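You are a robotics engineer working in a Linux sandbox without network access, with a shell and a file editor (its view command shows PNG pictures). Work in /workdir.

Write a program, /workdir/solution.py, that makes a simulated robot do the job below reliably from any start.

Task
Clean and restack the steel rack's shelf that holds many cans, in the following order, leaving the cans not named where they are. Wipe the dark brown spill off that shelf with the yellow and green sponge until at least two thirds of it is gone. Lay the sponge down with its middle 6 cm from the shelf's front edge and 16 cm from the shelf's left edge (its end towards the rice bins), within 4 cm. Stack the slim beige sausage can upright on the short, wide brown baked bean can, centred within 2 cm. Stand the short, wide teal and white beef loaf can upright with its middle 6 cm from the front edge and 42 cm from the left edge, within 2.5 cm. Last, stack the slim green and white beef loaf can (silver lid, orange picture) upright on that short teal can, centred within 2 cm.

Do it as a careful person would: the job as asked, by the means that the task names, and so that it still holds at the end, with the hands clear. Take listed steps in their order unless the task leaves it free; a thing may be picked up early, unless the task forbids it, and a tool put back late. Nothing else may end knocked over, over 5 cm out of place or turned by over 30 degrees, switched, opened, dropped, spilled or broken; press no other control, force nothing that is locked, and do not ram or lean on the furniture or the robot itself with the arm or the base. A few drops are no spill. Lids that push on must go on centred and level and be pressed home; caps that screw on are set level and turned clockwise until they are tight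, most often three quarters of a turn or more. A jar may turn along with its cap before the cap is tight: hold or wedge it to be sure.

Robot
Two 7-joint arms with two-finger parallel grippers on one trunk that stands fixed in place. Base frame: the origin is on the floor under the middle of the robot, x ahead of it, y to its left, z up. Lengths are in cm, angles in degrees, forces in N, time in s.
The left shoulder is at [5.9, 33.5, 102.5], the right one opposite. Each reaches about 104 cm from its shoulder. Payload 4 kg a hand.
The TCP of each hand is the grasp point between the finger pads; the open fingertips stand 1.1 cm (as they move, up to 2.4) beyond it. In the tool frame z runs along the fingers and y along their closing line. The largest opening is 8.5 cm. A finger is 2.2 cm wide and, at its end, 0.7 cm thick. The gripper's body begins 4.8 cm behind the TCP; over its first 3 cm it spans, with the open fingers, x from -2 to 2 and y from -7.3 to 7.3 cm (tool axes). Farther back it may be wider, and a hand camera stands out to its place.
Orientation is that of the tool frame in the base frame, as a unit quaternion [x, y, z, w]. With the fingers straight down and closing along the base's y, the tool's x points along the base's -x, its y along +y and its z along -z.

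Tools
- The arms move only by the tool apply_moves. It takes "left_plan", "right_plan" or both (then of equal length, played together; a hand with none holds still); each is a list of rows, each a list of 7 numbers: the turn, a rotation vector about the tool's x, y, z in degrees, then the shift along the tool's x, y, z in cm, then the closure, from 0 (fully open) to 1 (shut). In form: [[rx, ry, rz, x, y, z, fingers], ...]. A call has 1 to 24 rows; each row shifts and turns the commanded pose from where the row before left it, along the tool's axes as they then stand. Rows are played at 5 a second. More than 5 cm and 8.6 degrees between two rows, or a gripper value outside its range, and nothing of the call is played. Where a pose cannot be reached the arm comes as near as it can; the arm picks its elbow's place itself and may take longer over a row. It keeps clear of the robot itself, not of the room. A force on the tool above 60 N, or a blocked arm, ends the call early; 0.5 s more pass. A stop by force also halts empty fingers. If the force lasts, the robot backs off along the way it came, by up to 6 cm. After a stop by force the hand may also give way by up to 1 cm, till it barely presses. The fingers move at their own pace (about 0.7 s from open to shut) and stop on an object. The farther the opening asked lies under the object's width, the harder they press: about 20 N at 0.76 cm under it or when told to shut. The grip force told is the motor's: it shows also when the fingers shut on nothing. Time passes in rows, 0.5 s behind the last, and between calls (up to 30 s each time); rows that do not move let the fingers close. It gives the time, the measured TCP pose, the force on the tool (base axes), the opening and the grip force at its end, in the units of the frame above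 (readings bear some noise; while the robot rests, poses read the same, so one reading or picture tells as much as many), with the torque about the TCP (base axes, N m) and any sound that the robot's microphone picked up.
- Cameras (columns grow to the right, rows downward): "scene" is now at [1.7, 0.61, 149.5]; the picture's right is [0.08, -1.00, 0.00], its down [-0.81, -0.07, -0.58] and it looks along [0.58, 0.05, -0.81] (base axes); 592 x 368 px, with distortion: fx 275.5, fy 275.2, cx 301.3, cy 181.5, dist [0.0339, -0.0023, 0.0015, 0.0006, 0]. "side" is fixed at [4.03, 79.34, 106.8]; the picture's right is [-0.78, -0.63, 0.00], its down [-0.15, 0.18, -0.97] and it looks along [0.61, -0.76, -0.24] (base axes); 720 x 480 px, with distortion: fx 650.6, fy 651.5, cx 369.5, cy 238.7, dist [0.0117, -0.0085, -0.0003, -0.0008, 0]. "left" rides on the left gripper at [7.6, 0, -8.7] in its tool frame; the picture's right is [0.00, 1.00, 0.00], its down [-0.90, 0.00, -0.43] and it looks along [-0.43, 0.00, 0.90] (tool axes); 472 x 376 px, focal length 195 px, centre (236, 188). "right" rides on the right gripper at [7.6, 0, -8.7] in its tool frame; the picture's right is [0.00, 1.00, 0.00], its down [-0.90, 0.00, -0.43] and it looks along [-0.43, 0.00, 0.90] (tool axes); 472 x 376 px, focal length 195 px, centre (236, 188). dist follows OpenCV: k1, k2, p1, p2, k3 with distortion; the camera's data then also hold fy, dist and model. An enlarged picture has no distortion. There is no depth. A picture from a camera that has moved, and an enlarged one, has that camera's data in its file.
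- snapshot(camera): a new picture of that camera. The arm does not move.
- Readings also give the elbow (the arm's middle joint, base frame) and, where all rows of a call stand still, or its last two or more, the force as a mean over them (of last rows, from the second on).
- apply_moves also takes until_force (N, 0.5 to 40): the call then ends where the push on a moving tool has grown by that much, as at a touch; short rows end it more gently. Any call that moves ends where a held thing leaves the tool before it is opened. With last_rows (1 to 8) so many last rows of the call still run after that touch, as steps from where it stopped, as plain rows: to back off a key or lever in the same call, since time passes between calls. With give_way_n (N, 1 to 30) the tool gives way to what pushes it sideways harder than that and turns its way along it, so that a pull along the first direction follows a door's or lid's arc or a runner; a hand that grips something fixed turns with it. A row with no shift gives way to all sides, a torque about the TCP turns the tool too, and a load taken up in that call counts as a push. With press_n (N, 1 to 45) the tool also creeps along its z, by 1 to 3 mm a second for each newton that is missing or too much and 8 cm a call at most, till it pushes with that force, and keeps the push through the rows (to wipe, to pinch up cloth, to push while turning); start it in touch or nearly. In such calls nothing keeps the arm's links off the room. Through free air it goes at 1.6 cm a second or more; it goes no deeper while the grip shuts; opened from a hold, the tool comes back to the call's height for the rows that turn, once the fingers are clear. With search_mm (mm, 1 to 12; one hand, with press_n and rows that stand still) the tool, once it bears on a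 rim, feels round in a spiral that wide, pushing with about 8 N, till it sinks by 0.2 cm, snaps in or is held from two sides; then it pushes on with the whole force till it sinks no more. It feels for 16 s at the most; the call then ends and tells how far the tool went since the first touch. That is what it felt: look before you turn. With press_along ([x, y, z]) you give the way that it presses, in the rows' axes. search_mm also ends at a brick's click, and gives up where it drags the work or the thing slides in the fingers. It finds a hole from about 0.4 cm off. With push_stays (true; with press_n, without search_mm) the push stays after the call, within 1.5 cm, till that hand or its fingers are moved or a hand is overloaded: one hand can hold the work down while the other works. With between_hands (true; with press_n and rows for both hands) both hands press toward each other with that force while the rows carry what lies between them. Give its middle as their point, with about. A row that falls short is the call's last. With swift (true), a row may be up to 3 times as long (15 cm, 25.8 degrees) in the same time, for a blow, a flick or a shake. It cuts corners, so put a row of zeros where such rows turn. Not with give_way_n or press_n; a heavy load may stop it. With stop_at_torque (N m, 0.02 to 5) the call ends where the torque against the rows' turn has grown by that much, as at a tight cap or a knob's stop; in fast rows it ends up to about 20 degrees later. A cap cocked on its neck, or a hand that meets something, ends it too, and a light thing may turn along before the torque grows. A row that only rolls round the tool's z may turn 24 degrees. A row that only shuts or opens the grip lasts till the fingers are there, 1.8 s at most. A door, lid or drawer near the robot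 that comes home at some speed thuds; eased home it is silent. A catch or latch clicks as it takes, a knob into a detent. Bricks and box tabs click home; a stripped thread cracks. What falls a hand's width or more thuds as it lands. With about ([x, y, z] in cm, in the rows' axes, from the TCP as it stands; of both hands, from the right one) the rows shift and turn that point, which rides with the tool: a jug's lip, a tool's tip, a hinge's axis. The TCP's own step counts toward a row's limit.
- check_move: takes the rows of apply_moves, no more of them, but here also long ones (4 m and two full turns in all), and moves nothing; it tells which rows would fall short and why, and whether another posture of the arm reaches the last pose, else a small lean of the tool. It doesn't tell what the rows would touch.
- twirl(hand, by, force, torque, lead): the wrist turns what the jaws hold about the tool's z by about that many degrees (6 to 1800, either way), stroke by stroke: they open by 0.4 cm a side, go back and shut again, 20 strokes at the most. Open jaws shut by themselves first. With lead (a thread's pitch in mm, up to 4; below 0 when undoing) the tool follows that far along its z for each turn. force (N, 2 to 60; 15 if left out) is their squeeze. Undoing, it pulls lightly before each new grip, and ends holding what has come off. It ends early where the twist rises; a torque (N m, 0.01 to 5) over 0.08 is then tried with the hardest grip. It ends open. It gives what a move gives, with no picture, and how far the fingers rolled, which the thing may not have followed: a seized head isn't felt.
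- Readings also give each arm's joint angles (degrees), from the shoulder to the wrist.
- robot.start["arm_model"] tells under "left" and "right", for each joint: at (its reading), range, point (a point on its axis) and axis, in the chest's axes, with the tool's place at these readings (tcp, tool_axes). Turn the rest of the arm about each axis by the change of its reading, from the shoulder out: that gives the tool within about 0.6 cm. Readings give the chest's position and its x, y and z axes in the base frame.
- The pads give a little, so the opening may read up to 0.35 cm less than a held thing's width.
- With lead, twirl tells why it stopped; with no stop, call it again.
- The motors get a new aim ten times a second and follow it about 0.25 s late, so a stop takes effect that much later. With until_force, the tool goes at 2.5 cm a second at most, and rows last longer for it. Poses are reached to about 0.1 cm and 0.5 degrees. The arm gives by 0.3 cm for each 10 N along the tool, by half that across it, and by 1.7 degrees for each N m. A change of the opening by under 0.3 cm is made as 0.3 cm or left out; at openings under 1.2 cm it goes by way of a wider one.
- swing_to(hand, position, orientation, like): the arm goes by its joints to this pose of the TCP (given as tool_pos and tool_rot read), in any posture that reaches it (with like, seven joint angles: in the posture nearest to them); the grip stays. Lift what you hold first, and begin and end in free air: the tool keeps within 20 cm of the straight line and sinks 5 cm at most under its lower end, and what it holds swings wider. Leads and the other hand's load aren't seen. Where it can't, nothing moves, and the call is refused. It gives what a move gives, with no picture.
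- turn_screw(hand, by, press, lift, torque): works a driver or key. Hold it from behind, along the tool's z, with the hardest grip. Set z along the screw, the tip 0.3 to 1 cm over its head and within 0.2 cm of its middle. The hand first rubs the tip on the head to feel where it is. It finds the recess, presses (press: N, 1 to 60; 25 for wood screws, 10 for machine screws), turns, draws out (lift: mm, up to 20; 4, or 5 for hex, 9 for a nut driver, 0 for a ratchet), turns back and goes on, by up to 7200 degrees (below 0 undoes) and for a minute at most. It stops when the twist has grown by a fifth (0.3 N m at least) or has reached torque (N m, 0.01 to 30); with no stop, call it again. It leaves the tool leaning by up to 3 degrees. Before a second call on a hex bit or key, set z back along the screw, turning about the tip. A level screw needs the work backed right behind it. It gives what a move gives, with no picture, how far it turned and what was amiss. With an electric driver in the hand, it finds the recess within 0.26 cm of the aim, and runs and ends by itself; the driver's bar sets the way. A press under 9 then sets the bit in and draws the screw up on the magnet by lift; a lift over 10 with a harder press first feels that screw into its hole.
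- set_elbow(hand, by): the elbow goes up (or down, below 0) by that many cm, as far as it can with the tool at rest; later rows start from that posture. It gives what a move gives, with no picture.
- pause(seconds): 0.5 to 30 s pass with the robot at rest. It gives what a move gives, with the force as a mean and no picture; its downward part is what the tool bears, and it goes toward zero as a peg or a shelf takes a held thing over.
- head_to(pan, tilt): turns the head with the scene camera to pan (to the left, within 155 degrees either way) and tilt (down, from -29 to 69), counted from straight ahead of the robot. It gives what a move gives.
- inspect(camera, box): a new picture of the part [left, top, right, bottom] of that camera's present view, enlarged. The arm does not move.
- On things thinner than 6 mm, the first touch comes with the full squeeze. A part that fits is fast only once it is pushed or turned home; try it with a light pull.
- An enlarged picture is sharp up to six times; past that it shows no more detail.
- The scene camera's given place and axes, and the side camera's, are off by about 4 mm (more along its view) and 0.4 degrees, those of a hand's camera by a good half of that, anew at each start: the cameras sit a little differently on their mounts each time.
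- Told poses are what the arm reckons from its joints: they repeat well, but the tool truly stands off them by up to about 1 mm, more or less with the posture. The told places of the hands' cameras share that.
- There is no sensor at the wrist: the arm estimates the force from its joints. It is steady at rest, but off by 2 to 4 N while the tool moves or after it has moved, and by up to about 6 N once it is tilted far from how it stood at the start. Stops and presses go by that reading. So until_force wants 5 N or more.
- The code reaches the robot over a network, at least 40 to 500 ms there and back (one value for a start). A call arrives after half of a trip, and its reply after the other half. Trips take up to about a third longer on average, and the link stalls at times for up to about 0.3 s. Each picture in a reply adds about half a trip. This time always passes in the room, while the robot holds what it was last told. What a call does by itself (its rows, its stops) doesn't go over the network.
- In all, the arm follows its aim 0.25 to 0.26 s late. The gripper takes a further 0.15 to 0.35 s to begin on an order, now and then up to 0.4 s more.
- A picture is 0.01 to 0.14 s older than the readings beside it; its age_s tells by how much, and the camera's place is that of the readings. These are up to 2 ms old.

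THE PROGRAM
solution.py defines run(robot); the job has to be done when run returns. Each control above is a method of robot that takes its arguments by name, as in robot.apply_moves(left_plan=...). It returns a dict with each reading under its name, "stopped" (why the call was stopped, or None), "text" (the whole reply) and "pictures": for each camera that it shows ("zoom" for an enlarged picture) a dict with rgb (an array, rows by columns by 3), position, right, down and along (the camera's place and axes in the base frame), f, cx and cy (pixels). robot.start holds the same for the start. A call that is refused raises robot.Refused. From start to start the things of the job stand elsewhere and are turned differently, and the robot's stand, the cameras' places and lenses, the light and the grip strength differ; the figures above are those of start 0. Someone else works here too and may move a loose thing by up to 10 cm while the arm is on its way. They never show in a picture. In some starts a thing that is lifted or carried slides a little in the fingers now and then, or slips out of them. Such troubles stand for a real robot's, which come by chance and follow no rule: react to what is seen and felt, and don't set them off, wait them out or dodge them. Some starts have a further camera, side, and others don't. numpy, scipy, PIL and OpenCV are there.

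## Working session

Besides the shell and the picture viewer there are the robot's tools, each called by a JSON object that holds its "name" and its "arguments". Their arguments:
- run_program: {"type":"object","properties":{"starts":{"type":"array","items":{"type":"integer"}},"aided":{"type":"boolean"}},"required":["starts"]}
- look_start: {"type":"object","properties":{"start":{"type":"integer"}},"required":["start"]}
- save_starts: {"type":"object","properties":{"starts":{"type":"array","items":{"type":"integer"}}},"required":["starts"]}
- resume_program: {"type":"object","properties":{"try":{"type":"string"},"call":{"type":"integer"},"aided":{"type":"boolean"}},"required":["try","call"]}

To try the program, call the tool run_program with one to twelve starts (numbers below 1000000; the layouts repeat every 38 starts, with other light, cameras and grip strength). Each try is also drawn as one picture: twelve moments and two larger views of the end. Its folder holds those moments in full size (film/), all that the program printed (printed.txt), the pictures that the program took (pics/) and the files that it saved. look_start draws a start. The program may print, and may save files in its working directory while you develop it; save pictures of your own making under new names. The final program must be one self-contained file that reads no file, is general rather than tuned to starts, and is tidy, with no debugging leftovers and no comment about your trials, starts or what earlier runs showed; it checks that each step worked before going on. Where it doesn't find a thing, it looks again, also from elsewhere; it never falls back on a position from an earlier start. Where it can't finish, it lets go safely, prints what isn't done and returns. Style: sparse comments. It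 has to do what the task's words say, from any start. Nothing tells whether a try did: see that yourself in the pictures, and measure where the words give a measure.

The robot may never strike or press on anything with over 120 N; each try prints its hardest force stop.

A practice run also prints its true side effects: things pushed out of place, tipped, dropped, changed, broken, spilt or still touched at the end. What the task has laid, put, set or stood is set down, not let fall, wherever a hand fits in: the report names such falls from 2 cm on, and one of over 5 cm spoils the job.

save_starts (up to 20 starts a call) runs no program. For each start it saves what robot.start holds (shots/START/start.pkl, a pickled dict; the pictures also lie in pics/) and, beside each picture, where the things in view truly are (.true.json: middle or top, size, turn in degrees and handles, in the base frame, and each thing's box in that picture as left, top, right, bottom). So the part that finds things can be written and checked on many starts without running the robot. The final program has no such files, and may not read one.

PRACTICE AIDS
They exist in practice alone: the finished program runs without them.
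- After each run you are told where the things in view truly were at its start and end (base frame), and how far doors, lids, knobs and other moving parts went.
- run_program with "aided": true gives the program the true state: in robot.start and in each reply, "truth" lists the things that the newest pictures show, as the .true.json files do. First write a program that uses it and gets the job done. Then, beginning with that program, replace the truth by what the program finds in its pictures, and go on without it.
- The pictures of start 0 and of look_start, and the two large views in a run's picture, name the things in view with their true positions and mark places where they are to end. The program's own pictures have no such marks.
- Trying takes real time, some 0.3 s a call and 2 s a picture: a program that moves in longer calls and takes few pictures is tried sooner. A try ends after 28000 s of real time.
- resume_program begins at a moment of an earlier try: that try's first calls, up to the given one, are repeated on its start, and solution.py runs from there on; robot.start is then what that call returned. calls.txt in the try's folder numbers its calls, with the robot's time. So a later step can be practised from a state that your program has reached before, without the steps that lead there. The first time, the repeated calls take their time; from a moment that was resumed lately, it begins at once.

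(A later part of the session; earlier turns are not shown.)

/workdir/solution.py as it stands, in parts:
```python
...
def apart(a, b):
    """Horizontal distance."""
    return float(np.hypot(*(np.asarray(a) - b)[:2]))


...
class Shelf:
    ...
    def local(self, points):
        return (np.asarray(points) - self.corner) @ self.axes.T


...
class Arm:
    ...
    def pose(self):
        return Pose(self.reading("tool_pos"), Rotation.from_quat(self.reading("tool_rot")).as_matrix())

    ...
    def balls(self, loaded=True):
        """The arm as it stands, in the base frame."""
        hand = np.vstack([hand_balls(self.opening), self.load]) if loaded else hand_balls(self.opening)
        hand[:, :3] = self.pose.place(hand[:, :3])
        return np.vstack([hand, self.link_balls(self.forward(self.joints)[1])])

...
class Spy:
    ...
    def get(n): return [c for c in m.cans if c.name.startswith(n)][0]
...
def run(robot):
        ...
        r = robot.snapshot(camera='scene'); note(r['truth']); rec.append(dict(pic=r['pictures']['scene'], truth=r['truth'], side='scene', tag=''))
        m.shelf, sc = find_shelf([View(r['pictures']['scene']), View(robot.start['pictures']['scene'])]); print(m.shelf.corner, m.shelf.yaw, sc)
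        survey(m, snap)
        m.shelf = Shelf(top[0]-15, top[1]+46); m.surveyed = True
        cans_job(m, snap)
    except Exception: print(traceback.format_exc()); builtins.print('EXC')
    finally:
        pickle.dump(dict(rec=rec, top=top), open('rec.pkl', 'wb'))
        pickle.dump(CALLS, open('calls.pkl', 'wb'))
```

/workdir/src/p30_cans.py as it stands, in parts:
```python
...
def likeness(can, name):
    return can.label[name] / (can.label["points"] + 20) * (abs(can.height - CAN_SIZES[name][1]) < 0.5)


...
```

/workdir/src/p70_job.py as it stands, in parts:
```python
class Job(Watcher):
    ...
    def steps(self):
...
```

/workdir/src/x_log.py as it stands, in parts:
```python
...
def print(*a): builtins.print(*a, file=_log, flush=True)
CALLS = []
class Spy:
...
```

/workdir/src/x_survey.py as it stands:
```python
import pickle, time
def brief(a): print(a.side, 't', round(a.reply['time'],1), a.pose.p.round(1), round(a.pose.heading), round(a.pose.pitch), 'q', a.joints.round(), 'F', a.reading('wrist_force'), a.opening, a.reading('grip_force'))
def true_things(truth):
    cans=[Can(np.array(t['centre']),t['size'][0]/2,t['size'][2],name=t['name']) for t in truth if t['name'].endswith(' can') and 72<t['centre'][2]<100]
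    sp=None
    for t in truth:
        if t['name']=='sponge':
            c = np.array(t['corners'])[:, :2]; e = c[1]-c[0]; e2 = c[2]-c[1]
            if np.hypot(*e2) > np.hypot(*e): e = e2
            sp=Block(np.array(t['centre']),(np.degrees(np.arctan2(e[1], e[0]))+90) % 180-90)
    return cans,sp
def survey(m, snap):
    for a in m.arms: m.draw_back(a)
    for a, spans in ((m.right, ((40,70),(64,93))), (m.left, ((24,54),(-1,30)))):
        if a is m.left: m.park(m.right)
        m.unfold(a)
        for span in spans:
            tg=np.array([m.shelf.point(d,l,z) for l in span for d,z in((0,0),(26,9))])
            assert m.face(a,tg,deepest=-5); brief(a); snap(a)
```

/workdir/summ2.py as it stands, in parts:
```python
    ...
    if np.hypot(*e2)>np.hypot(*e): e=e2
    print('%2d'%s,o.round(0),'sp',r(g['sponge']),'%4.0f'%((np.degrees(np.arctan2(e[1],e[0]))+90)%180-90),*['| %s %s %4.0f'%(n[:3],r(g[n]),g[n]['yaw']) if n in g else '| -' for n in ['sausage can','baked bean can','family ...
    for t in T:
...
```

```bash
                best.name, (best.radius, best.height) = name, size
                best.middle[2] = SHELF_HEIGHT + best.height / 2
        self.check_sponge(views)

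    def check_sponge(self, views):
        """Note where the sponge lies; tells whether it is still known."""
        def plain(sponge):
            around = sponge.middle + UP + np.array([r * level(a) for r in (2, 4, 5.5) for a in range(0, 360, 30)])
            return np.any([view.sees(around) for view in views if apart(view.eye, sponge.middle) < 38], 0).mean() > 0.85

        if not any(isinstance(arm.held, Block) for arm in self.arms):
            sponge, match = find_sponge(views, self.shelf)
            if match > SPONGE_MATCH and (plain(sponge) or not self.sponge or plain(self.sponge)):
                self.sponge = sponge
            elif self.sponge and plain(self.sponge):
                self.sponge = None
                return False
        return True

    def glance(self, arm):
        """Compare one picture with what is known; gives the things that are no longer where they were."""
        view, gone, sponge = self.hand_view(arm), [], self.sponge
        for can in self.cans:
            view.hide_behind(self.things(can))
            if share_seen(view, can, 36) > 0.6:
                fit = refit_standing([view], can)
                if fit.match < (CAN_MATCH if can.name else 0.7 * CAN_MATCH):
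                    gone.append(can)
                elif can.name and share_seen(view, can, 24):
                    can.middle = fit.middle
        view.hide_behind(self.cans)
        return gone if self.check_sponge([view]) else gone + [sponge]

    def search(self, point):
        """Look from several places at the part of the shelf round a point."""
        across = np.clip(self.shelf.local(point)[1], 14, SHELF_WIDTH - 14)
        arms = sorted((arm for arm in self.arms if not arm.held), key=lambda arm: -arm.sign * point[1])
        middles = across + np.array([-9, 0, 9]) * arms[0].sign
        views = self.scan(arms[0], middles, 2)
        if len(views) < 3 and len(arms) > 1:
            self.park(arms[1])
            views = self.scan(arms[0], middles, 2)
        if views:
            self.take_stock(views)
        return views

    def all_as_known(self, arm):
        """Look with one hand and search for what has been moved; tells whether nothing had."""
        gone = self.glance(arm)
        if gone:
            self.search(gone[0].middle)
        return not gone

    def known(self, name):
        return next((thing for thing in self.things() if thing.name == name), None)

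    def find(self, name):
        for across in (None, 18, 46, 74):
            if across:
                self.search(self.shelf.point(0, across))
            if self.known(name):
                return self.known(name)
        raise Failed(f"the {name} was not found")

    def forget(self, thing):
        self.cans = [can for can in self.cans if can is not thing]
        self.sponge = None if thing is self.sponge else self.sponge

    def remember(self, thing):
        if isinstance(thing, Block):
            self.sponge = thing
        else:
            self.cans.append(thing)
E
cat > src/p70_job.py <<'E'


class Job(Watcher):
    """The steps of the task, each tried again until it is seen to be done."""

    ATTEMPTS = 6

    def __init__(self, robot):
        super().__init__(robot)
        self.spill = self.stained = None

    def holder(self):
        return next((arm for arm in self.arms if arm.held), None)

    def reach(self, name, make_plan):
        """Bring a hand before a thing, planning anew after each look until the plan holds."""
        ready = None
        for _ in range(8):
            thing = self.find(name)
            for arm in sorted(self.arms, key=lambda arm: -arm.sign * thing.middle[1]):
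                plan = make_plan(arm, thing)
                if plan:
                    break
            else:
                raise Failed(f"no free way to the {name}")
            if arm is ready and arm.pose.near(plan.approach[-1], 2, 8):
                return arm, thing, plan
            self.make_way(arm, plan.approach + plan.moves + plan.later, plan.spot)
            arm.asked_opening = plan.opening
            self.drive(arm, plan.approach)
            ready = arm if self.all_as_known(arm) else None
        raise Failed(f"the {name} could not be pinned down")

    def take(self, arm, thing, plan):
        """Put the fingers round a thing, make sure that it is still there, and lift it."""
        arm.asked_opening, expected = plan.opening, thing.middle.copy()
        arm.move(*plan.approach, *plan.moves, speed=8, within=0.25)
        gone, thing = self.glance(arm), self.known(thing.name)
        if thing and thing not in gone and apart(thing.middle, expected) < 1.2:
            arm.set_opening(SPONGE_GRIP if thing is self.sponge else 0.0)
            if arm.grips(thing):
                across = arm.pose.R[:, 1]
                self.forget(thing)
                arm.hold(replace(thing, middle=thing.middle + across * (across @ (arm.pose.p - thing.middle))))
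                arm.move(arm.pose.shifted(LIFT * UP), speed=5)
                return
            arm.set_opening(plan.opening)
        arm.move(*plan.moves[::-1], plan.approach[-1], speed=8)
        self.search(expected)
        raise Failed("the grasp missed")

    def take_sponge(self, spot):
        for _ in range(6):
            arm, sponge, plan = self.reach(SPONGE, lambda arm, sponge: plan_sponge(self, arm, sponge, spot))
            if plan.opening != TWIST_OPENING:
                self.take(arm, sponge, plan)
                return arm
            arm.move(*plan.approach, *plan.moves[:2], speed=6, within=0.2)
            arm.move(*plan.moves[2:], speed=4)
            self.sponge = sponge.carried(plan.moves[1], plan.moves[-2])
        raise Failed("the sponge could not be turned to the hand")

    def take_can(self, name, spots):
        arm, can, plan = self.reach(name, lambda arm, can: plan_can(self, arm, can, spots()))
        self.take(arm, can, plan)
        return arm

    def check_cargo(self, arm):
        if not arm.grips(arm.held):
            raise Failed(f"the {arm.held.name} slipped")
        if isinstance(arm.held, Can):
            fit = fit_held([self.hand_view(arm, with_cargo=False)], arm.cargo, arm.pose)
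            if fit.match > HELD_MATCH:
                arm.hold(fit)

    def put(self, arm, spots):
        """Carry the held thing over its place, look at both, and set it down."""
        ready = False
        for _ in range(6):
            landing = plan_landing(self, arm, arm.joints, arm.pose, arm.cargo, spots())
            if landing is None:
                raise Failed(f"no free way to the place for the {arm.held.name}")
            if ready and arm.pose.near(landing.carry[-1], 1.2, 9):
                break
            self.make_way(arm, [*landing.carry, landing.down, landing.away], landing.spot)
            ready = False
            if self.all_as_known(self.other(arm)):
                arm.move(*landing.carry, speed=9)
                self.check_cargo(arm)
                ready = self.all_as_known(self.other(arm))
        else:
            raise Failed(f"the place for the {arm.held.name} could not be pinned down")
        arm.move(*landing.carry, speed=5, within=0.2)
        if isinstance(arm.held, Block):
            arm.move(landing.down, speed=4)
        elif not arm.touch_down(LIFT):
            arm.move(landing.carry[-1], speed=5)
            self.search(landing.spot)
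            raise Failed(f"nothing bore the {arm.held.name}")
        thing = arm.cargo.carried(arm.pose, landing.down)
        arm.hold(None)
        self.remember(thing)
        arm.set_opening(FULL_OPENING)
        arm.move(landing.away.shifted(arm.pose.p - landing.down.p), speed=7)

    def recover(self):
        """After a trouble: let go of what is no longer held, and see where it went."""
        for arm in self.arms:
            arm.wait()
            if arm.held and not arm.grips(arm.held):
                where = arm.cargo.middle
                arm.hold(None)
                arm.set_opening(FULL_OPENING)
                self.search(where)

    def until(self, done, attempt):
        trouble = Failed("it did not come out right")
        for _ in range(self.ATTEMPTS):
            if done():
                return
            try:
                attempt()
            except Failed as failure:
                trouble = failure
                self.recover()
        if not done():
            raise trouble

    def spots_round(self, place, leeway):
        centre = self.shelf.point(*place)
        return [centre] + [centre + leeway * level(heading) for heading in (90, -90, 135, -135, 180, 45, -45, 0)]

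    def look_round(self):
        views = self.survey()
        for across in (None, 46, 18, 74):
            if across:
                views = self.search(self.shelf.point(0, across)) + [self.head_view()]
            for view in views:
                view.hide_behind(self.things())
            self.spill = self.stained = find_spill(views, self.shelf, self.things())
            if self.spill is not None:
                return
        raise Failed("the spill was not found")

    def wipe_once(self):
        cells = self.shelf.grid(SPILL_CELL)
        spot = cells[self.stained].mean(0)
        arm = self.holder() or self.take_sponge(spot)
        strokes = plan_strokes(self, arm, cells[self.stained])
        if strokes is None:
            raise Failed("no free way over the spill")
        carry, last = strokes
        self.make_way(arm, [*carry, last], spot)
        if not self.all_as_known(self.other(arm)):
            return
        arm.move(*carry, speed=9)
        ends = [pose.shifted(-(LIFT + 0.25) * UP) for pose in (carry[-1], last)]
        arm.move(ends[0], speed=4)
        arm.move(ends[1], *ends, ends[0], speed=7)
        arm.move(carry[-1], speed=4)
        stained, shown = stains([self.hand_view(self.other(arm)), self.hand_view(arm), self.head_view()],
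                                self.shelf, self.things())
        nearby = cv2.dilate(self.spill.astype(np.uint8), np.ones((25, 65))) > 0
        self.stained = np.where(shown, stained & nearby, self.stained)

    def wipe(self):
        self.until(lambda: self.stained.sum() < 0.15 * self.spill.sum(), self.wipe_once)

    def bring(self, name, spots, tolerance):
        """Put a thing on the first of the spots that can be had."""
        def done():
            thing = self.known(name)
            return thing and np.linalg.norm(thing.foot - spots()[0]) < tolerance

        def attempt():
            arm = self.holder() or (self.take_sponge(spots()[0]) if name == SPONGE else self.take_can(name, spots))
            self.put(arm, spots)
            self.all_as_known(arm)

        self.until(done, attempt)

    def steps(self):
        def stack(name, base):
            return f"stack the {name} on the {base}", lambda: self.bring(name, lambda: [self.find(base).top], 1.4)

        return [("look over the shelf", self.look_round),
                ("wipe the spill", self.wipe),
                ("lay the sponge down", lambda: self.bring(SPONGE, lambda: self.spots_round(SPONGE_PLACE, 2.2), 3.0)),
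                stack(SAUSAGE, BEANS),
                (f"stand the {TEAL} in its place",
                 lambda: self.bring(TEAL, lambda: self.spots_round(TEAL_PLACE, 1.2), 1.8)),
                stack(GREEN, TEAL)]
E
python - <<'E'
p='src/p00_head.py'; s=open(p).read()
s=s.replace('SAUSAGE, BEANS, TEAL, GREEN = "sausage can", "baked bean can", "teal beef loaf can", "green beef loaf can"','SPONGE, SAUSAGE, BEANS = "sponge", "sausage can", "baked bean can"\nTEAL, GREEN = "teal beef loaf can", "green beef loaf can"')
s=s.replace('''def between(''','''def half_turn(angle):
    """The direction of a line, from -90 to 90."""
    return (angle + 90) % 180 - 90


def between(''')
open(p,'w').write(s)
p='src/p25_things.py'; s=open(p).read(); s=s.replace('name, axis = "sponge", UP','name, axis = SPONGE, UP'); open(p,'w').write(s)
p='src/p30_cans.py'; s=open(p).read(); s=s.replace('CAN_MATCH = 0.40\n','CAN_MATCH, HELD_MATCH, SPONGE_MATCH = 0.40, 0.33, 0.6\nLIKENESS = {SAUSAGE: 0.15, GREEN: 0.2, BEANS: 0.25, TEAL: 0.12}\n'); open(p,'w').write(s)
p='src/p20_shelf.py'; s=open(p).read()
a=s.rindex("    pose, match = max(fits"); s=s[:a]+"    return Shelf(*max(fits, key=lambda fit: fit[1])[0])\n"; open(p,'w').write(s)
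p='src/p40_arm.py'; s=open(p).read()
a=s.index('    def touch_down'); b=s.index('    def set_opening')
s=s[:a]+'''    def touch_down(self, distance):
        """Sink until the held thing is borne, about that far down; an early touch has to be felt twice."""
        height = self.pose.p[2] - distance
        for force in (6.0, 7.0, 7.0):
            before = self.pose.p[2]
            if not self.play(self.rows([self.pose, self.pose.shifted((height - 1.2 - before) * UP)], 1.0),
                             until_force=force):
                return False
            if self.pose.p[2] < height + 0.4 or (force > 6 and before - self.pose.p[2] < 0.6):
                break
        return self.grips(self.held)

    def grips(self, thing):
        if isinstance(thing, Block):
            return self.opening > 3 and self.reading("grip_force") > 2
        return abs(self.opening - 2 * thing.radius) < 0.7

'''+s[b:]
open(p,'w').write(s)
E
cat > t_plan.py <<'E'
import sys,time,glob,traceback
from mock import *
for f in sorted(glob.glob('src/p[0-7]*.py'))+['src/x_survey.py']: exec(compile(open(f).read(),f,'exec'))
np.set_printoptions(precision=0,suppress=True,linewidth=200)
NM={'sau':SAUSAGE,'bak':BEANS,'fam':TEAL,'sma':GREEN}
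def all_things(s,sh,rng):
    cans,sp=true_things(things(s)); cans=[replace(c,name=NM[c.name[:3]]) for c in cans if c.name[:3] in NM]
    for n,d,l in ((SAUSAGE,11.2,69.8),(TEAL,14.5,76.7),(GREEN,16,30),(BEANS,16,57)):
        if n not in [c.name for c in cans]: cans.append(Can(sh.point(d,l,CAN_SIZES[n][1]/2),*CAN_SIZES[n],name=n))
    for d,l in ((17.3,41.4),(23.4,35),(22.9,19.1),(24.1,46),(16.7,6.5),(23.6,73.2),(23.3,10.9)): cans.append(Can(sh.point(d,l,4.4),2.7,8.8))
    cans.append(Can(sh.point(24.2,86.7,2.9),2.8,5.8)); note=''
    if rng:
        t=(cans[:4]+[sp])[rng.integers(5)]; p=t.middle.copy()
        for _ in range(200):
            t.middle=p+rng.uniform(4,10)*level(rng.uniform(0,360)); L=sh.local(t.outline())
            if L[:,0].min()>0.3 and L[:,0].max()<29 and L[:,1].min()>3.5 and L[:,1].max()<88.5 and min(o.distance(t.outline()).min() for o in cans+[sp] if o is not t)>1.5 and t.distance(sh.point(6,42,2))>4.5: break
        else: t.middle=p
        note=f'{t.name[:5]}{sh.local(t.middle)[:2]}'
    return cans,sp,note
class MJ(Job):
    def locate_shelf(s): s.shelf=s.T[0]
    def hand_view(s,arm,**k): return namedtuple('V','eye')(arm.pose.place(arm.lens))
    def head_view(s): return None
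    def take_stock(s,v): s.cans,s.sponge=s.T[1:3]; s.ev.append(f'v{len(v)}')
    def look_round(s): s.survey(); s.spill=s.stained=np.linalg.norm(s.shelf.grid(.25)-s.shelf.point(6,42),axis=-1)<3.5
    def glance(s,a): return []
    def check_cargo(s,a): pass
    def park(s,a): s.ev.append('P'+a.side[0]); super().park(a)
    def reach(s,n,mp):
        r=super().reach(n,mp); p=r[2]; g=p.moves[-1]
        s.ev.append(f'{n[:2]}{r[0].side[0].upper()}{g.heading:.0f}/{g.pitch:.0f}'+(f'<{p.moves[1].heading:.0f},{apart(p.moves[1].p,p.moves[2].p):.0f}' if p.opening<4 else '' if p.opening>8 else 'n')); return r
refine_shelf=lambda v,s:s
stains=lambda v,sh,t:(np.zeros(sh.grid(.25).shape[:2],bool),True)
Arm.grips=lambda s,t:True
def td(s,d): s.move(s.pose.shifted(-d*UP)); return True
Arm.touch_down=td
if __name__=='__main__':
  for s in map(int,sys.argv[1:]):
    R=Mock(s%38,globals()); top=[t for t in things(s%38) if t['name']=='rack can shelf'][0]['top']; m=MJ(R); sh=Shelf(top[0]-15,top[1]+46)
    m.T=(sh,*all_things(s%38,sh,np.random.default_rng(s) if s>37 else None)); m.ev=[]; t=time.time(); m.ATTEMPTS=1
    try:
        for n,f in m.steps(): f()
        res='ok'
    except Failed as e: res='FAIL '+str(e)
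    print(s,int(sh.corner[0]+.1),m.T[3],res,' '.join(m.ev),'%.0fs %.0fs'%(time.time()-t,R.state['time']),flush=True)
E
export OMP_NUM_THREADS=1; (python t_plan.py 11 24 5 > /tmp/a 2>&1 & python t_plan.py 12 18 31 > /tmp/b 2>&1; wait); cat /tmp/a /tmp/b
```

```text
11 50  ok Pr v6 spL59/32 saR-24/20 teR0/20 grL-12/14 8s 147s
24 65  ok Pr v6 spL-4/35<66,6 spL30/45 saR-24/20 teR0/20 grL-12/14 9s 148s
5 70  ok Pr v6 spL-35/45 saR-24/20 teR0/20 grL-12/14 8s 131s
12 50  ok Pr v6 spL25/50<-30,0 spL-19/45 saR-24/20 teR0/20 grL-12/14 10s 167s
18 65  ok Pr v6 spL25/35<-30,0 spL-14/38 saR-24/20 teR0/20 grL-12/14 10s 140s
31 50  ok Pr v6 spL-28/35<42,0 spL0/45 saR-18/20 teR0/20 grL-6/14 11s 150s
```

```bash
cd /workdir; cat > src/x_run2.py <<'E'


TRUE = {}
TN = {SAUSAGE: 'sausage can', BEANS: 'baked bean can', TEAL: 'family size beef loaf can', GREEN: 'small beef loaf can', SPONGE: 'sponge'}
def note_truth(r):
    for t in r.get('truth') or []:
        if 'centre' in t and (t['name'].endswith(' can') and 'brine' not in t['name'] or t['name'] == 'sponge'):
            old = TRUE.get(t['name']); TRUE[t['name']] = np.array(t['centre'])
            if old is not None and np.linalg.norm(old-t['centre']) > 0.35: print('      true move', t['name'], old, '->', np.array(t['centre']), t.get('tilt', ''))
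def err(t):
    return (t.middle-TRUE[TN[t.name]]).round(1) if t and TN.get(t.name) in TRUE else t and t.middle.round(1)
_fit_held = fit_held
def fit_held(views, can, pose):
    f = _fit_held(views, can, pose); print('    held fit', round(f.match, 2), 'foot moved', f.foot-can.foot, 'axis', f.axis, 'err', err(can), '->', err(f)); return f
_find_sponge = find_sponge
def find_sponge(views, shelf):
    b, m = _find_sponge(views, shelf)
    if m > .45: print('    sponge', round(m, 2), shelf.local(b.middle)[:2].round(1), round(b.yaw), 'err', err(b))
    return b, m
class Dev(Job):
    rec = []
    def view(s, pic, with_cargo=True):
        note_truth(s.robot.last)
        s.rec.append(dict(pic=pic, truth=s.robot.last.get('truth'), call=s.robot.n, tag=[f.name for f in traceback.extract_stack()[-6:-1]], balls=np.vstack([b.balls() for b in s.arms]), shelf=(*s.shelf.corner[:2], s.shelf.yaw),
            things=[dict(vars(t)) for t in s.things()], cargo=[(a.side, dict(vars(a.cargo))) for a in s.arms if a.held], poses={b.side: (b.pose.p, b.pose.R, b.opening) for b in s.arms}))
        return super().view(pic, with_cargo)
    def take_stock(s, views):
        super().take_stock(views)
        print('    STOCK', len(views), 'views', len(s.cans), 'cans; shelf', s.shelf.corner, round(s.shelf.yaw, 2), ' '.join('%s %.2f/%.2f %s' % (c.name[:5], likeness(c, c.name), max(likeness(o, c.name) for o in s.cans if o is not c), err(c)) for c in s.cans if c.name))
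    def glance(s, arm):
        gone = super().glance(arm); print('    glance', arm.side[0], len(s.rec)-1, 'GONE %s' % [(t.name, s.shelf.local(t.middle).round(1).tolist()) for t in gone] if gone else '', ' '.join('%s %s' % (c.name[:2], err(c)[:2]) for c in s.cans if c.name and apart(c.middle, arm.pose.p) < 15)); return gone
    def recover(s):
        import sys
        print('    TROUBLE', sys.exc_info()[1]); super().recover()
    def wipe_once(s):
        super().wipe_once(); print('    WIPED', s.stained.sum()/16, 'of', s.spill.sum()/16)
def run(robot):
    np.set_printoptions(precision=2, suppress=True, linewidth=200)
    job = Dev(Spy(robot))
    try:
        for name, step in job.steps():
            print('STEP', name); step()
        builtins.print('done')
    except Exception as e: print(traceback.format_exc()); builtins.print('EXC', repr(e))
    finally:
        pickle.dump(job.rec, open('rec.pkl', 'wb'))
        pickle.dump(CALLS, open('calls.pkl', 'wb'))
E
cat > build.sh <<'E'
cd /workdir/src; cat p[0-7]*.py x_log.py x_run2.py > ../solution.py
E
sh build.sh; export OMP_NUM_THREADS=1; (python t_plan.py $(seq 0 2 113) > /tmp/a 2>&1 & python t_plan.py $(seq 1 2 113) > /tmp/b 2>&1; wait); cat /tmp/a /tmp/b | sort -n > /tmp/c; grep -c ok /tmp/c; grep -v ' ok ' /tmp/c; grep -E 'P.*P' /tmp/c | head; head -38 /tmp/c | grep -oE '(sp\S+ )+' | tr '\n' '|'
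```

```text
Still running in the background as job /tmp/bash_jobs.1000/30e75a551296 (pid 2540).
```

{"name": "run_program", "arguments": {"starts": [11,24,20,7], "aided": true}}

```text
start 11: the program ran to its end; ended at 359 s after 180 calls; force stops 0; side effects: beef loaf can is still touched; picture: runs/009_start11/film.png
truly, at the start (base frame, cm): sponge middle [56.2, 36.1, 73.8]; rack can shelf top [65.1, 4.0, 72.2], turned -90.0 degrees; sausage can middle [61.3, -19.8, 76.6], turned -54.0 degrees; baked bean can middle [65.9, -11.1, 75.9], turned -91.0 degrees; family size beef loaf can middle [64.6, -26.7, 76.1], turned -116.0 degrees; small beef loaf can middle [67.0, 19.5, 76.6], turned -82.0 degrees; tomato mackerel can middle [71.6, 0.8, 110.8], turned -85.0 degrees; radio volume knob middle [62.1, 17.8, 143.8], turned to 0.0 degrees (shut 0.0, open 270.0); radio tuning knob middle [62.1, 13.1, 143.8], turned to 0.0 degrees (shut 0.0, open 270.0); instant noodle cup middle [67.0, -20.5, 142.3], turned -88.0 degrees; instant noodle cup middle [67.0, -10.0, 142.3], turned -98.0 degrees; green pea can middle [67.4, 8.6, 76.6], turned -61.0 degrees; instant noodle cup middle [67.0, -31.0, 142.3], turned -78.0 degrees; soy sauce sardine can middle [73.5, 15.0, 76.6], turned -53.0 degrees
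truly, at the end (base frame, cm): sponge middle [56.3, 34.3, 73.8]; rack can shelf top [65.1, 4.0, 72.2], turned -90.0 degrees; sausage can middle [65.9, -11.1, 84.1], turned -23.0 degrees; baked bean can middle [65.9, -11.1, 75.9], turned -91.0 degrees; family size beef loaf can middle [52.5, 4.3, 76.1], turned -100.0 degrees; small beef loaf can middle [56.8, 8.7, 84.3], turned -72.0 degrees; green pea can middle [67.4, 8.6, 76.6], turned -61.0 degrees; soy sauce sardine can middle [73.5, 15.0, 76.6], turned -53.0 degrees; brine sardine can middle [74.2, 4.0, 76.6], turned -49.0 degrees; mixed pea can middle [73.7, -23.2, 76.6], turned -68.0 degrees; tomato mackerel can middle [71.6, 0.8, 110.8], turned -85.0 degrees; brine sardine can middle [73.0, 30.9, 76.6], turned -41.0 degrees; cane vinegar pouch middle [52.8, -3.6, 47.5], turned -90.0 degrees; chilli sardine can middle [73.4, 39.1, 76.6], turned -83.0 degrees; white vinegar pouch middle [57.9, -4.1, 47.7], turned -90.0 degrees; soy sauce pouch middle [53.0, -13.2, 47.7], turned -90.0 degrees
truly, parts that move: radio volume knob turns from 0 (shut) to 270 (open) degrees: 0 at the start, 0 to 0 on the way, 0 at the end; radio tuning knob turns from 0 (shut) to 270 (open) degrees: 0 at the start, 0 to 0 on the way, 0 at the end; red rice glass lid turns from 0 (shut) to 122 (open) degrees: -0 at the start, -0 to -0 on the way, -0 at the end; scoop well glass lid turns from 0 (shut) to 122 (open) degrees: -0 at the start, -0 to -0 on the way, -0 at the end; empty brown rice well lid turns from 0 (shut) to 80 (open) degrees: -0 at the start, -0 to -0 on the way, -0 at the end
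EXC Failed('no free way to the place for the green beef loaf can')

start 24: the program ran to its end; ended at 96 s after 39 calls; force stops 0; side effects: sponge was laid on the spill, not wiped over it; picture: runs/009_start24/film.png
truly, at the start (base frame, cm): sponge middle [68.1, 48.6, 73.8]; rack can shelf top [80.1, 9.0, 72.2], turned -90.0 degrees; sausage can middle [76.3, -14.8, 76.6], turned -54.0 degrees; baked bean can middle [81.1, -5.2, 75.9], turned -60.0 degrees; family size beef loaf can middle [79.6, -21.7, 76.1], turned -116.0 degrees; small beef loaf can middle [82.0, 24.5, 76.6], turned -82.0 degrees
truly, at the end (base frame, cm): sponge middle [68.1, 48.6, 73.8]; rack can shelf top [80.1, 9.0, 72.2], turned -90.0 degrees; sausage can middle [76.3, -14.8, 76.6], turned -54.0 degrees; baked bean can middle [81.1, -5.2, 75.9], turned -60.0 degrees; family size beef loaf can middle [79.6, -21.7, 76.1], turned -116.0 degrees; small beef loaf can middle [82.0, 24.5, 76.6], turned -82.0 degrees; tomato sardine can middle [81.8, 48.5, 76.6], turned 21.0 degrees; green pea can middle [82.4, 13.6, 76.6], turned -61.0 degrees; chilli sardine can middle [88.4, 44.1, 76.6], turned -83.0 degrees; brine sardine can middle [88.0, 35.9, 76.6], turned -41.0 degrees; brine sardine can middle [89.2, 9.0, 76.6], turned -49.0 degrees; soy sauce sardine can middle [88.5, 20.0, 76.6], turned -53.0 degrees; vermicelli pack middle [67.8, 48.5, 50.1], turned 0.0 degrees; red rice glass lid middle [59.0, 76.4, 80.0], turned to -0.0 degrees (shut 0.0, open 122.0); mixed pea can middle [88.7, -18.2, 76.6], turned -68.0 degrees; cane vinegar pouch middle [67.8, 1.4, 47.5], turned -90.0 degrees
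truly, parts that move: red rice glass lid turns from 0 (shut) to 122 (open) degrees: -0 at the start, -0 to -0 on the way, -0 at the end
EXC Failed('no free way to the sponge')

start 20: the program ran to its end; ended at 154 s after 93 calls; force stops 0; side effects: sausage can is still touched; picture: runs/009_start20/film.png
truly, at the start (base frame, cm): sponge middle [65.2, 39.5, 73.8]; rack can shelf top [75.1, 4.0, 72.2], turned -90.0 degrees; sausage can middle [71.3, -19.8, 76.6], turned -54.0 degrees; baked bean can middle [74.6, -1.6, 75.9], turned 2.0 degrees; family size beef loaf can middle [74.6, -26.7, 76.1], turned -116.0 degrees; small beef loaf can middle [77.0, 19.5, 76.6], turned -82.0 degrees; tomato mackerel can middle [81.6, 0.8, 110.8], turned -85.0 degrees; green pea can middle [77.4, 8.6, 76.6], turned -61.0 degrees; soy sauce sardine can middle [83.5, 15.0, 76.6], turned -53.0 degrees; brine sardine can middle [83.0, 30.9, 76.6], turned -41.0 degrees; tomato sardine can middle [76.8, 43.5, 76.6], turned 21.0 degrees
truly, at the end (base frame, cm): sponge middle [66.3, 33.8, 73.8]; rack can shelf top [75.1, 4.0, 72.2], turned -90.0 degrees; sausage can middle [74.5, -1.8, 85.8], turned -14.0 degrees; baked bean can middle [74.6, -1.6, 75.9], turned 2.0 degrees; family size beef loaf can middle [74.6, -26.7, 76.1], turned -116.0 degrees; small beef loaf can middle [77.0, 19.5, 76.6], turned -82.0 degrees; green pea can middle [77.4, 8.6, 76.6], turned -61.0 degrees; brine sardine can middle [84.2, 4.0, 76.6], turned -49.0 degrees; soy sauce sardine can middle [83.5, 15.0, 76.6], turned -53.0 degrees; mixed pea can middle [83.7, -23.2, 76.6], turned -68.0 degrees; tomato mackerel can middle [81.6, 0.8, 110.8], turned -85.0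 degrees; brine sardine can middle [83.0, 30.9, 76.6], turned -41.0 degrees; tuna can middle [84.3, -36.7, 75.1], turned -121.0 degrees; cane vinegar pouch middle [62.8, -3.6, 47.5], turned -90.0 degrees; tomato sardine can middle [76.8, 43.5, 76.6], turned 21.0 degrees; chilli sardine can middle [83.4, 39.1, 76.6], turned -83.0 degrees
truly, parts that move: red rice glass lid turns from 0 (shut) to 122 (open) degrees: -0 at the start, -0 to -0 on the way, -0 at the end
EXC Failed('no free way to the place for the sausage can')

start 7: the program ran to its end; ended at 241 s after 131 calls; force stops 0; side effects: none; picture: runs/009_start7/film.png
truly, at the start (base frame, cm): sponge middle [59.2, 33.2, 73.8]; rack can shelf top [70.0, -1.0, 72.2], turned -90.0 degrees; sausage can middle [66.3, -24.8, 76.6], turned -54.0 degrees; baked bean can middle [72.7, -12.8, 75.9], turned -34.0 degrees; family size beef loaf can middle [69.6, -31.7, 76.1], turned -116.0 degrees; small beef loaf can middle [72.0, 14.5, 76.6], turned -82.0 degrees; green pea can middle [72.4, 3.6, 76.6], turned -61.0 degrees; tomato mackerel can middle [76.6, -4.2, 110.8], turned -85.0 degrees; brine sardine can middle [78.0, 25.9, 76.6], turned -41.0 degrees; soy sauce sardine can middle [78.5, 10.0, 76.6], turned -53.0 degrees; tomato sardine can middle [71.8, 38.5, 76.6], turned 21.0 degrees; chilli sardine can middle [78.4, 34.1, 76.6], turned -83.0 degrees; brine sardine can middle [79.2, -1.0, 76.6], turned -49.0 degrees; mixed pea can middle [78.7, -28.2, 76.6], turned -68.0 degrees; instant noodle cup middle [72.0, -25.5, 142.3], turned -88.0 degrees
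truly, at the end (base frame, cm): sponge middle [61.2, 28.9, 73.8]; rack can shelf top [70.0, -1.0, 72.2], turned -90.0 degrees; sausage can middle [72.6, -12.9, 84.1], turned -19.0 degrees; baked bean can middle [72.7, -12.8, 75.9], turned -34.0 degrees; family size beef loaf can middle [60.6, 2.5, 76.1], turned -97.0 degrees; small beef loaf can middle [60.9, 2.5, 84.4], turned -81.0 degrees; green pea can middle [72.4, 3.6, 76.6], turned -61.0 degrees; soy sauce sardine can middle [78.5, 10.0, 76.6], turned -53.0 degrees; brine sardine can middle [79.2, -1.0, 76.6], turned -49.0 degrees; mixed pea can middle [78.7, -28.2, 76.6], turned -68.0 degrees; brine sardine can middle [78.0, 25.9, 76.6], turned -41.0 degrees; tomato mackerel can middle [76.6, -4.2, 110.8], turned -85.0 degrees; cane vinegar pouch middle [57.8, -8.6, 47.5], turned -90.0 degrees; soy sauce pouch middle [58.0, -18.2, 47.7], turned -90.0 degrees; white vinegar pouch middle [62.9, -9.1, 47.7], turned -90.0 degrees; dark soy pouch middle [63.2, -17.8, 47.4], turned -90.0 degrees
truly, parts that move: red rice glass lid turns from 0 (shut) to 122 (open) degrees: -0 at the start, -0 to -0 on the way, -0 at the end; scoop well glass lid turns from 0 (shut) to 122 (open) degrees: -0 at the start, -0 to -0 on the way, -0 at the end
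done
```

```bash
cat /tmp/bash_jobs.1000/30e75a551296/stdout
```

```text
100
41 60 green[ 9. 32.] FAIL no free way over the spill Pr v6 spL58/35<18,0 spL37/45 4s 57s
42 65 sausa[18. 65.] FAIL no free way to the sausage can Pr v6 spL52/32 4s 78s
44 60 green[ 8. 32.] FAIL no free way over the spill Pr v6 spL-40/42<30,0 spL4/45 5s 58s
50 50 green[ 8. 33.] FAIL no free way over the spill Pr v6 spL25/50<-30,0 spL-19/45 5s 62s
60 60 sausa[15. 68.] FAIL no free way to the sausage can Pr v6 spL37/50<-18,0 spL3/45 6s 89s
69 50 sausa[18. 69.] FAIL no free way to the sausage can Pr v6 spL-28/35<42,0 spL0/45 5s 88s
78 60 green[ 7. 32.] FAIL no free way over the spill Pr v6 spL40/45 2s 46s
85 70 green[10. 29.] FAIL no free way over the spill Pr v6 spL46/42<-24,0 spL-6/45 4s 62s
87 50 green[11. 27.] FAIL no free way over the spill Pr v6 spL59/38 2s 47s
90 65 green[ 9. 31.] FAIL no free way over the spill Pr v6 spL34/50<-36,0 spL-2/45 3s 62s
101 65 baked[17. 63.] FAIL no free way to the sausage can Pr v6 spL64/35<-6,3 spL-3/45 4s 88s
105 55 baked[10. 52.] FAIL no free way to the teal beef loaf can Pr v6 spL28/50<-42,0 spL-16/45 saR-36/20 890s 105s
108 65 sausa[17. 65.] FAIL no free way to the sausage can Pr v6 spL-40/42<30,0 spL9/45 5s 87s
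112 65 sausa[15. 68.] FAIL no free way to the sausage can Pr v6 spL64/32 2s 79s
53 60 green[13. 23.] ok Pr v6 spL25/50<-30,0 spL-8/45 Pl saR-24/20 teR0/20 grL0/14 17s 158s
67 55 green[12. 31.] ok Pr v6 spL28/50<-42,0 spL-16/45 Pr saR-36/20 teR0/20 grL-24/14 12s 168s
82 60 green[12. 31.] ok Pr v6 spL-34/42<36,0 spL4/45 Pl saR-30/20 teR0/20 grL-30/14 15s 157s
spL55/42<0,0 spL10/45 |spL3/45 |spL40/45 |spL58/35<18,0 spL37/45 |spL52/32 |spL-35/45 |spL64/32 |spL66/32 |spL1/45 |spL46/42<-24,0 spL-6/45 |spL28/42<-42,0 spL-20/45 |spL59/32 |spL25/50<-30,0 spL-19/45 |spL8/45 |spL34/50<-36,0 spL-2/45 |spL25/50<-30,0 spL-8/45 |spL68/32 |spL24/45 |spL25/35<-30,0 spL-14/38 |spL-52/45 |spL29/45 |spL28/50<-42,0 spL-31/45 |spL37/50<-18,0 spL3/45 |spL34/50<-36,0 spL3/45 |spL-4/35<66,6 spL30/45 |spL64/35<-6,3 spL-3/45 |spL3/45 |spL56/38 |spL69/32 |spL28/50<-42,0 spL-16/45 |spL-7/45 |spL-28/35<42,0 spL0/45 |spL-40/42<30,0 spL9/45 |spL41/38 |spL43/45 |spL20/45 |spL64/32 |spL4/45 |
```

```bash
cd /workdir; grep -vE '^  #' runs/009_start11/log.txt | grep -v "^  File\|^    [a-z~]*.*\^" | cut -c1-190 | grep -vE '^    sponge|glance . [0-9]+ +$' | head -100
```

```text
STEP look over the shelf
      true move onion corned beef can [ 31.3 -95.6  80.8] -> [ 25.1 -95.6  80.8] 0
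    STOCK 6 views 12 cans; shelf [49.82 49.77 72.2 ] 0.03 baked 0.71/0.16 [-0.3 -0.1  0. ] sausa 0.40/0.01 [-0.2  0.   0. ] teal  0.36/0.00 [ 0.1 -0.   0. ]
STEP wipe the spill
      true move sponge [56.2 36.1 73.8] -> [56.2 36.7 75.1] 
      true move sponge [56.2 36.7 75.1] -> [57.3 16.4 75. ] 
    WIPED 9.8125 of 33.125
      true move sponge [57.3 16.4 75. ] -> [56.  18.3 75.1] 
    WIPED 0.6875 of 33.125
STEP lay the sponge down
      true move sponge [55.9 18.3 75. ] -> [56.5 34.4 75.2] 
      true move sponge [56.5 34.4 75.2] -> [56.3 34.3 73.8] 
STEP stack the sausage can on the baked bean can
    glance r 19  ba [-0.1 -0.1] sa [ 0.1 -0.3] te [-0.1 -0.1]
    glance r 20  ba [-0.1 -0.1] sa [-0.  -0.1] te [ 0.1 -0.2]
      true move sausage can [ 61.3 -19.8  76.6] -> [ 61.2 -20.   78.4] 0
      true move sausage can [ 61.2 -20.   78.4] -> [ 65.8 -11.2  85.9] 0
    held fit 0.62 foot moved [-0.13 -0.02  0.07] axis [ 0. -0.  1.] err [ 0.1 -0.  -0. ] -> [-0.1 -0.1  0.1]
      true move sausage can [ 65.8 -11.2  85.9] -> [ 65.9 -11.1  84.1] 0
    glance r 24  ba [-0.  -0.1] sa [ 0.1 -0. ]
STEP stand the teal beef loaf can in its place
    glance r 25  te [ 0.2 -0. ]
    glance r 26  te [0.1 0. ]
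      true move family size beef loaf can [ 64.6 -26.7  76.1] -> [ 64.7 -26.8  77.9] 0
      true move family size beef loaf can [ 64.7 -26.8  77.9] -> [55.8  7.8 77.7] 0
    held fit 0.57 foot moved [-0.14 -0.04 -0.01] axis [0.03 0.02 1.  ] err [ 0.1  0.1 -0. ] -> [ 0.1  0.1 -0. ]
      true move family size beef loaf can [55.8  7.8 77.7] -> [55.9  7.8 76.1] 0
    glance r 30  te [ 0.1 -0. ]
STEP stack the green beef loaf can on the teal beef loaf can
      true move onion corned beef can [ 25.1 -95.6  80.8] -> [ 31.3 -95.6  80.8] 0
    STOCK 1 views 12 cans; shelf [49.82 49.77 72.2 ] 0.03 baked 0.71/0.15 [0.2 0.2 0. ] sausa 0.40/0.01 [ 0.1 -0.   0. ] teal  0.38/0.00 [ 0.1 -0.   0. ]
      true move onion corned beef can [ 31.3 -95.6  80.8] -> [ 25.1 -95.6  80.8] 0
      true move onion corned beef can [ 25.1 -95.6  80.8] -> [ 31.3 -95.6  80.8] 0
    STOCK 3 views 10 cans; shelf [49.82 49.77 72.2 ] 0.03 baked 0.69/0.13 [0.2 0.1 0. ] sausa 0.40/0.00 [-0.2  0.3  0. ] teal  0.40/0.00 [0.1 0.5 0. ]
    STOCK 3 views 12 cans; shelf [49.82 49.77 72.2 ] 0.03 baked 0.72/0.13 [-0.3 -0.1  0. ] sausa 0.42/0.00 [-0.2 -0.1  0. ] teal  0.42/0.00 [ 0.1 -0.1  0. ]
    TROUBLE the green beef loaf can was not found
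      true move onion corned beef can [ 31.3 -95.6  80.8] -> [ 25.1 -95.6  80.8] 0
      true move onion corned beef can [ 25.1 -95.6  80.8] -> [ 31.3 -95.6  80.8] 0
      true move onion corned beef can [ 31.3 -95.6  80.8] -> [ 25.1 -95.6  80.8] 0
      true move onion corned beef can [ 25.1 -95.6  80.8] -> [ 31.3 -95.6  80.8] 0
      true move onion corned beef can [ 31.3 -95.6  80.8] -> [ 25.1 -95.6  80.8] 0
    STOCK 3 views 13 cans; shelf [49.82 49.77 72.2 ] 0.03 baked 0.73/0.13 [-0.3 -0.1  0. ] sausa 0.42/0.02 [-0.2 -0.1  0. ] teal  0.41/0.00 [ 0.1 -0.1  0. ]
      true move onion corned beef can [ 25.1 -95.6  80.8] -> [ 31.3 -95.6  80.8] 0
    STOCK 3 views 13 cans; shelf [49.82 49.77 72.2 ] 0.03 baked 0.70/0.12 [-0.7  0.4  0. ] sausa 0.41/0.02 [-0.4  0.3  0. ] teal  0.43/0.00 [0.  0.9 0. ] green 0.24/-0.00 [0.6 1.2 0. ]
    glance l 47  te [0.  0.9] gr [-0.1  0.2]
    glance l 48  gr [-0.6  0.4]
      true move family size beef loaf can [55.9  7.8 76.1] -> [52.5  4.3 76.1] 0
      true move small beef loaf can [67.3 19.5 76.6] -> [56.8  8.7 84.3] 1
    held fit 0.48 foot moved [ 1.89 -0.14 -2.28] axis [-0.09  0.01  1.  ] err [-0.9  0.   1.8] -> [ 0.6 -0.1 -0.5]
    glance r 51 GONE [('teal beef loaf can', [6.1, 41.1, 3.9])] 
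    STOCK 3 views 12 cans; shelf [49.82 49.77 72.2 ] 0.03 baked 0.71/0.06 [-0.2 -0.1  0. ] sausa 0.41/0.00 [ 0.3 -0.2  0. ] teal  0.53/0.00 [-0.   0.1  0. ]
    TROUBLE no free way to the place for the green beef loaf can
    TROUBLE no free way to the place for the green beef loaf can
    TROUBLE no free way to the place for the green beef loaf can
    TROUBLE no free way to the place for the green beef loaf can
    TROUBLE no free way to the place for the green beef loaf can
Traceback (most recent call last):
<run_path>.Failed: no free way to the place for the green beef loaf can
```

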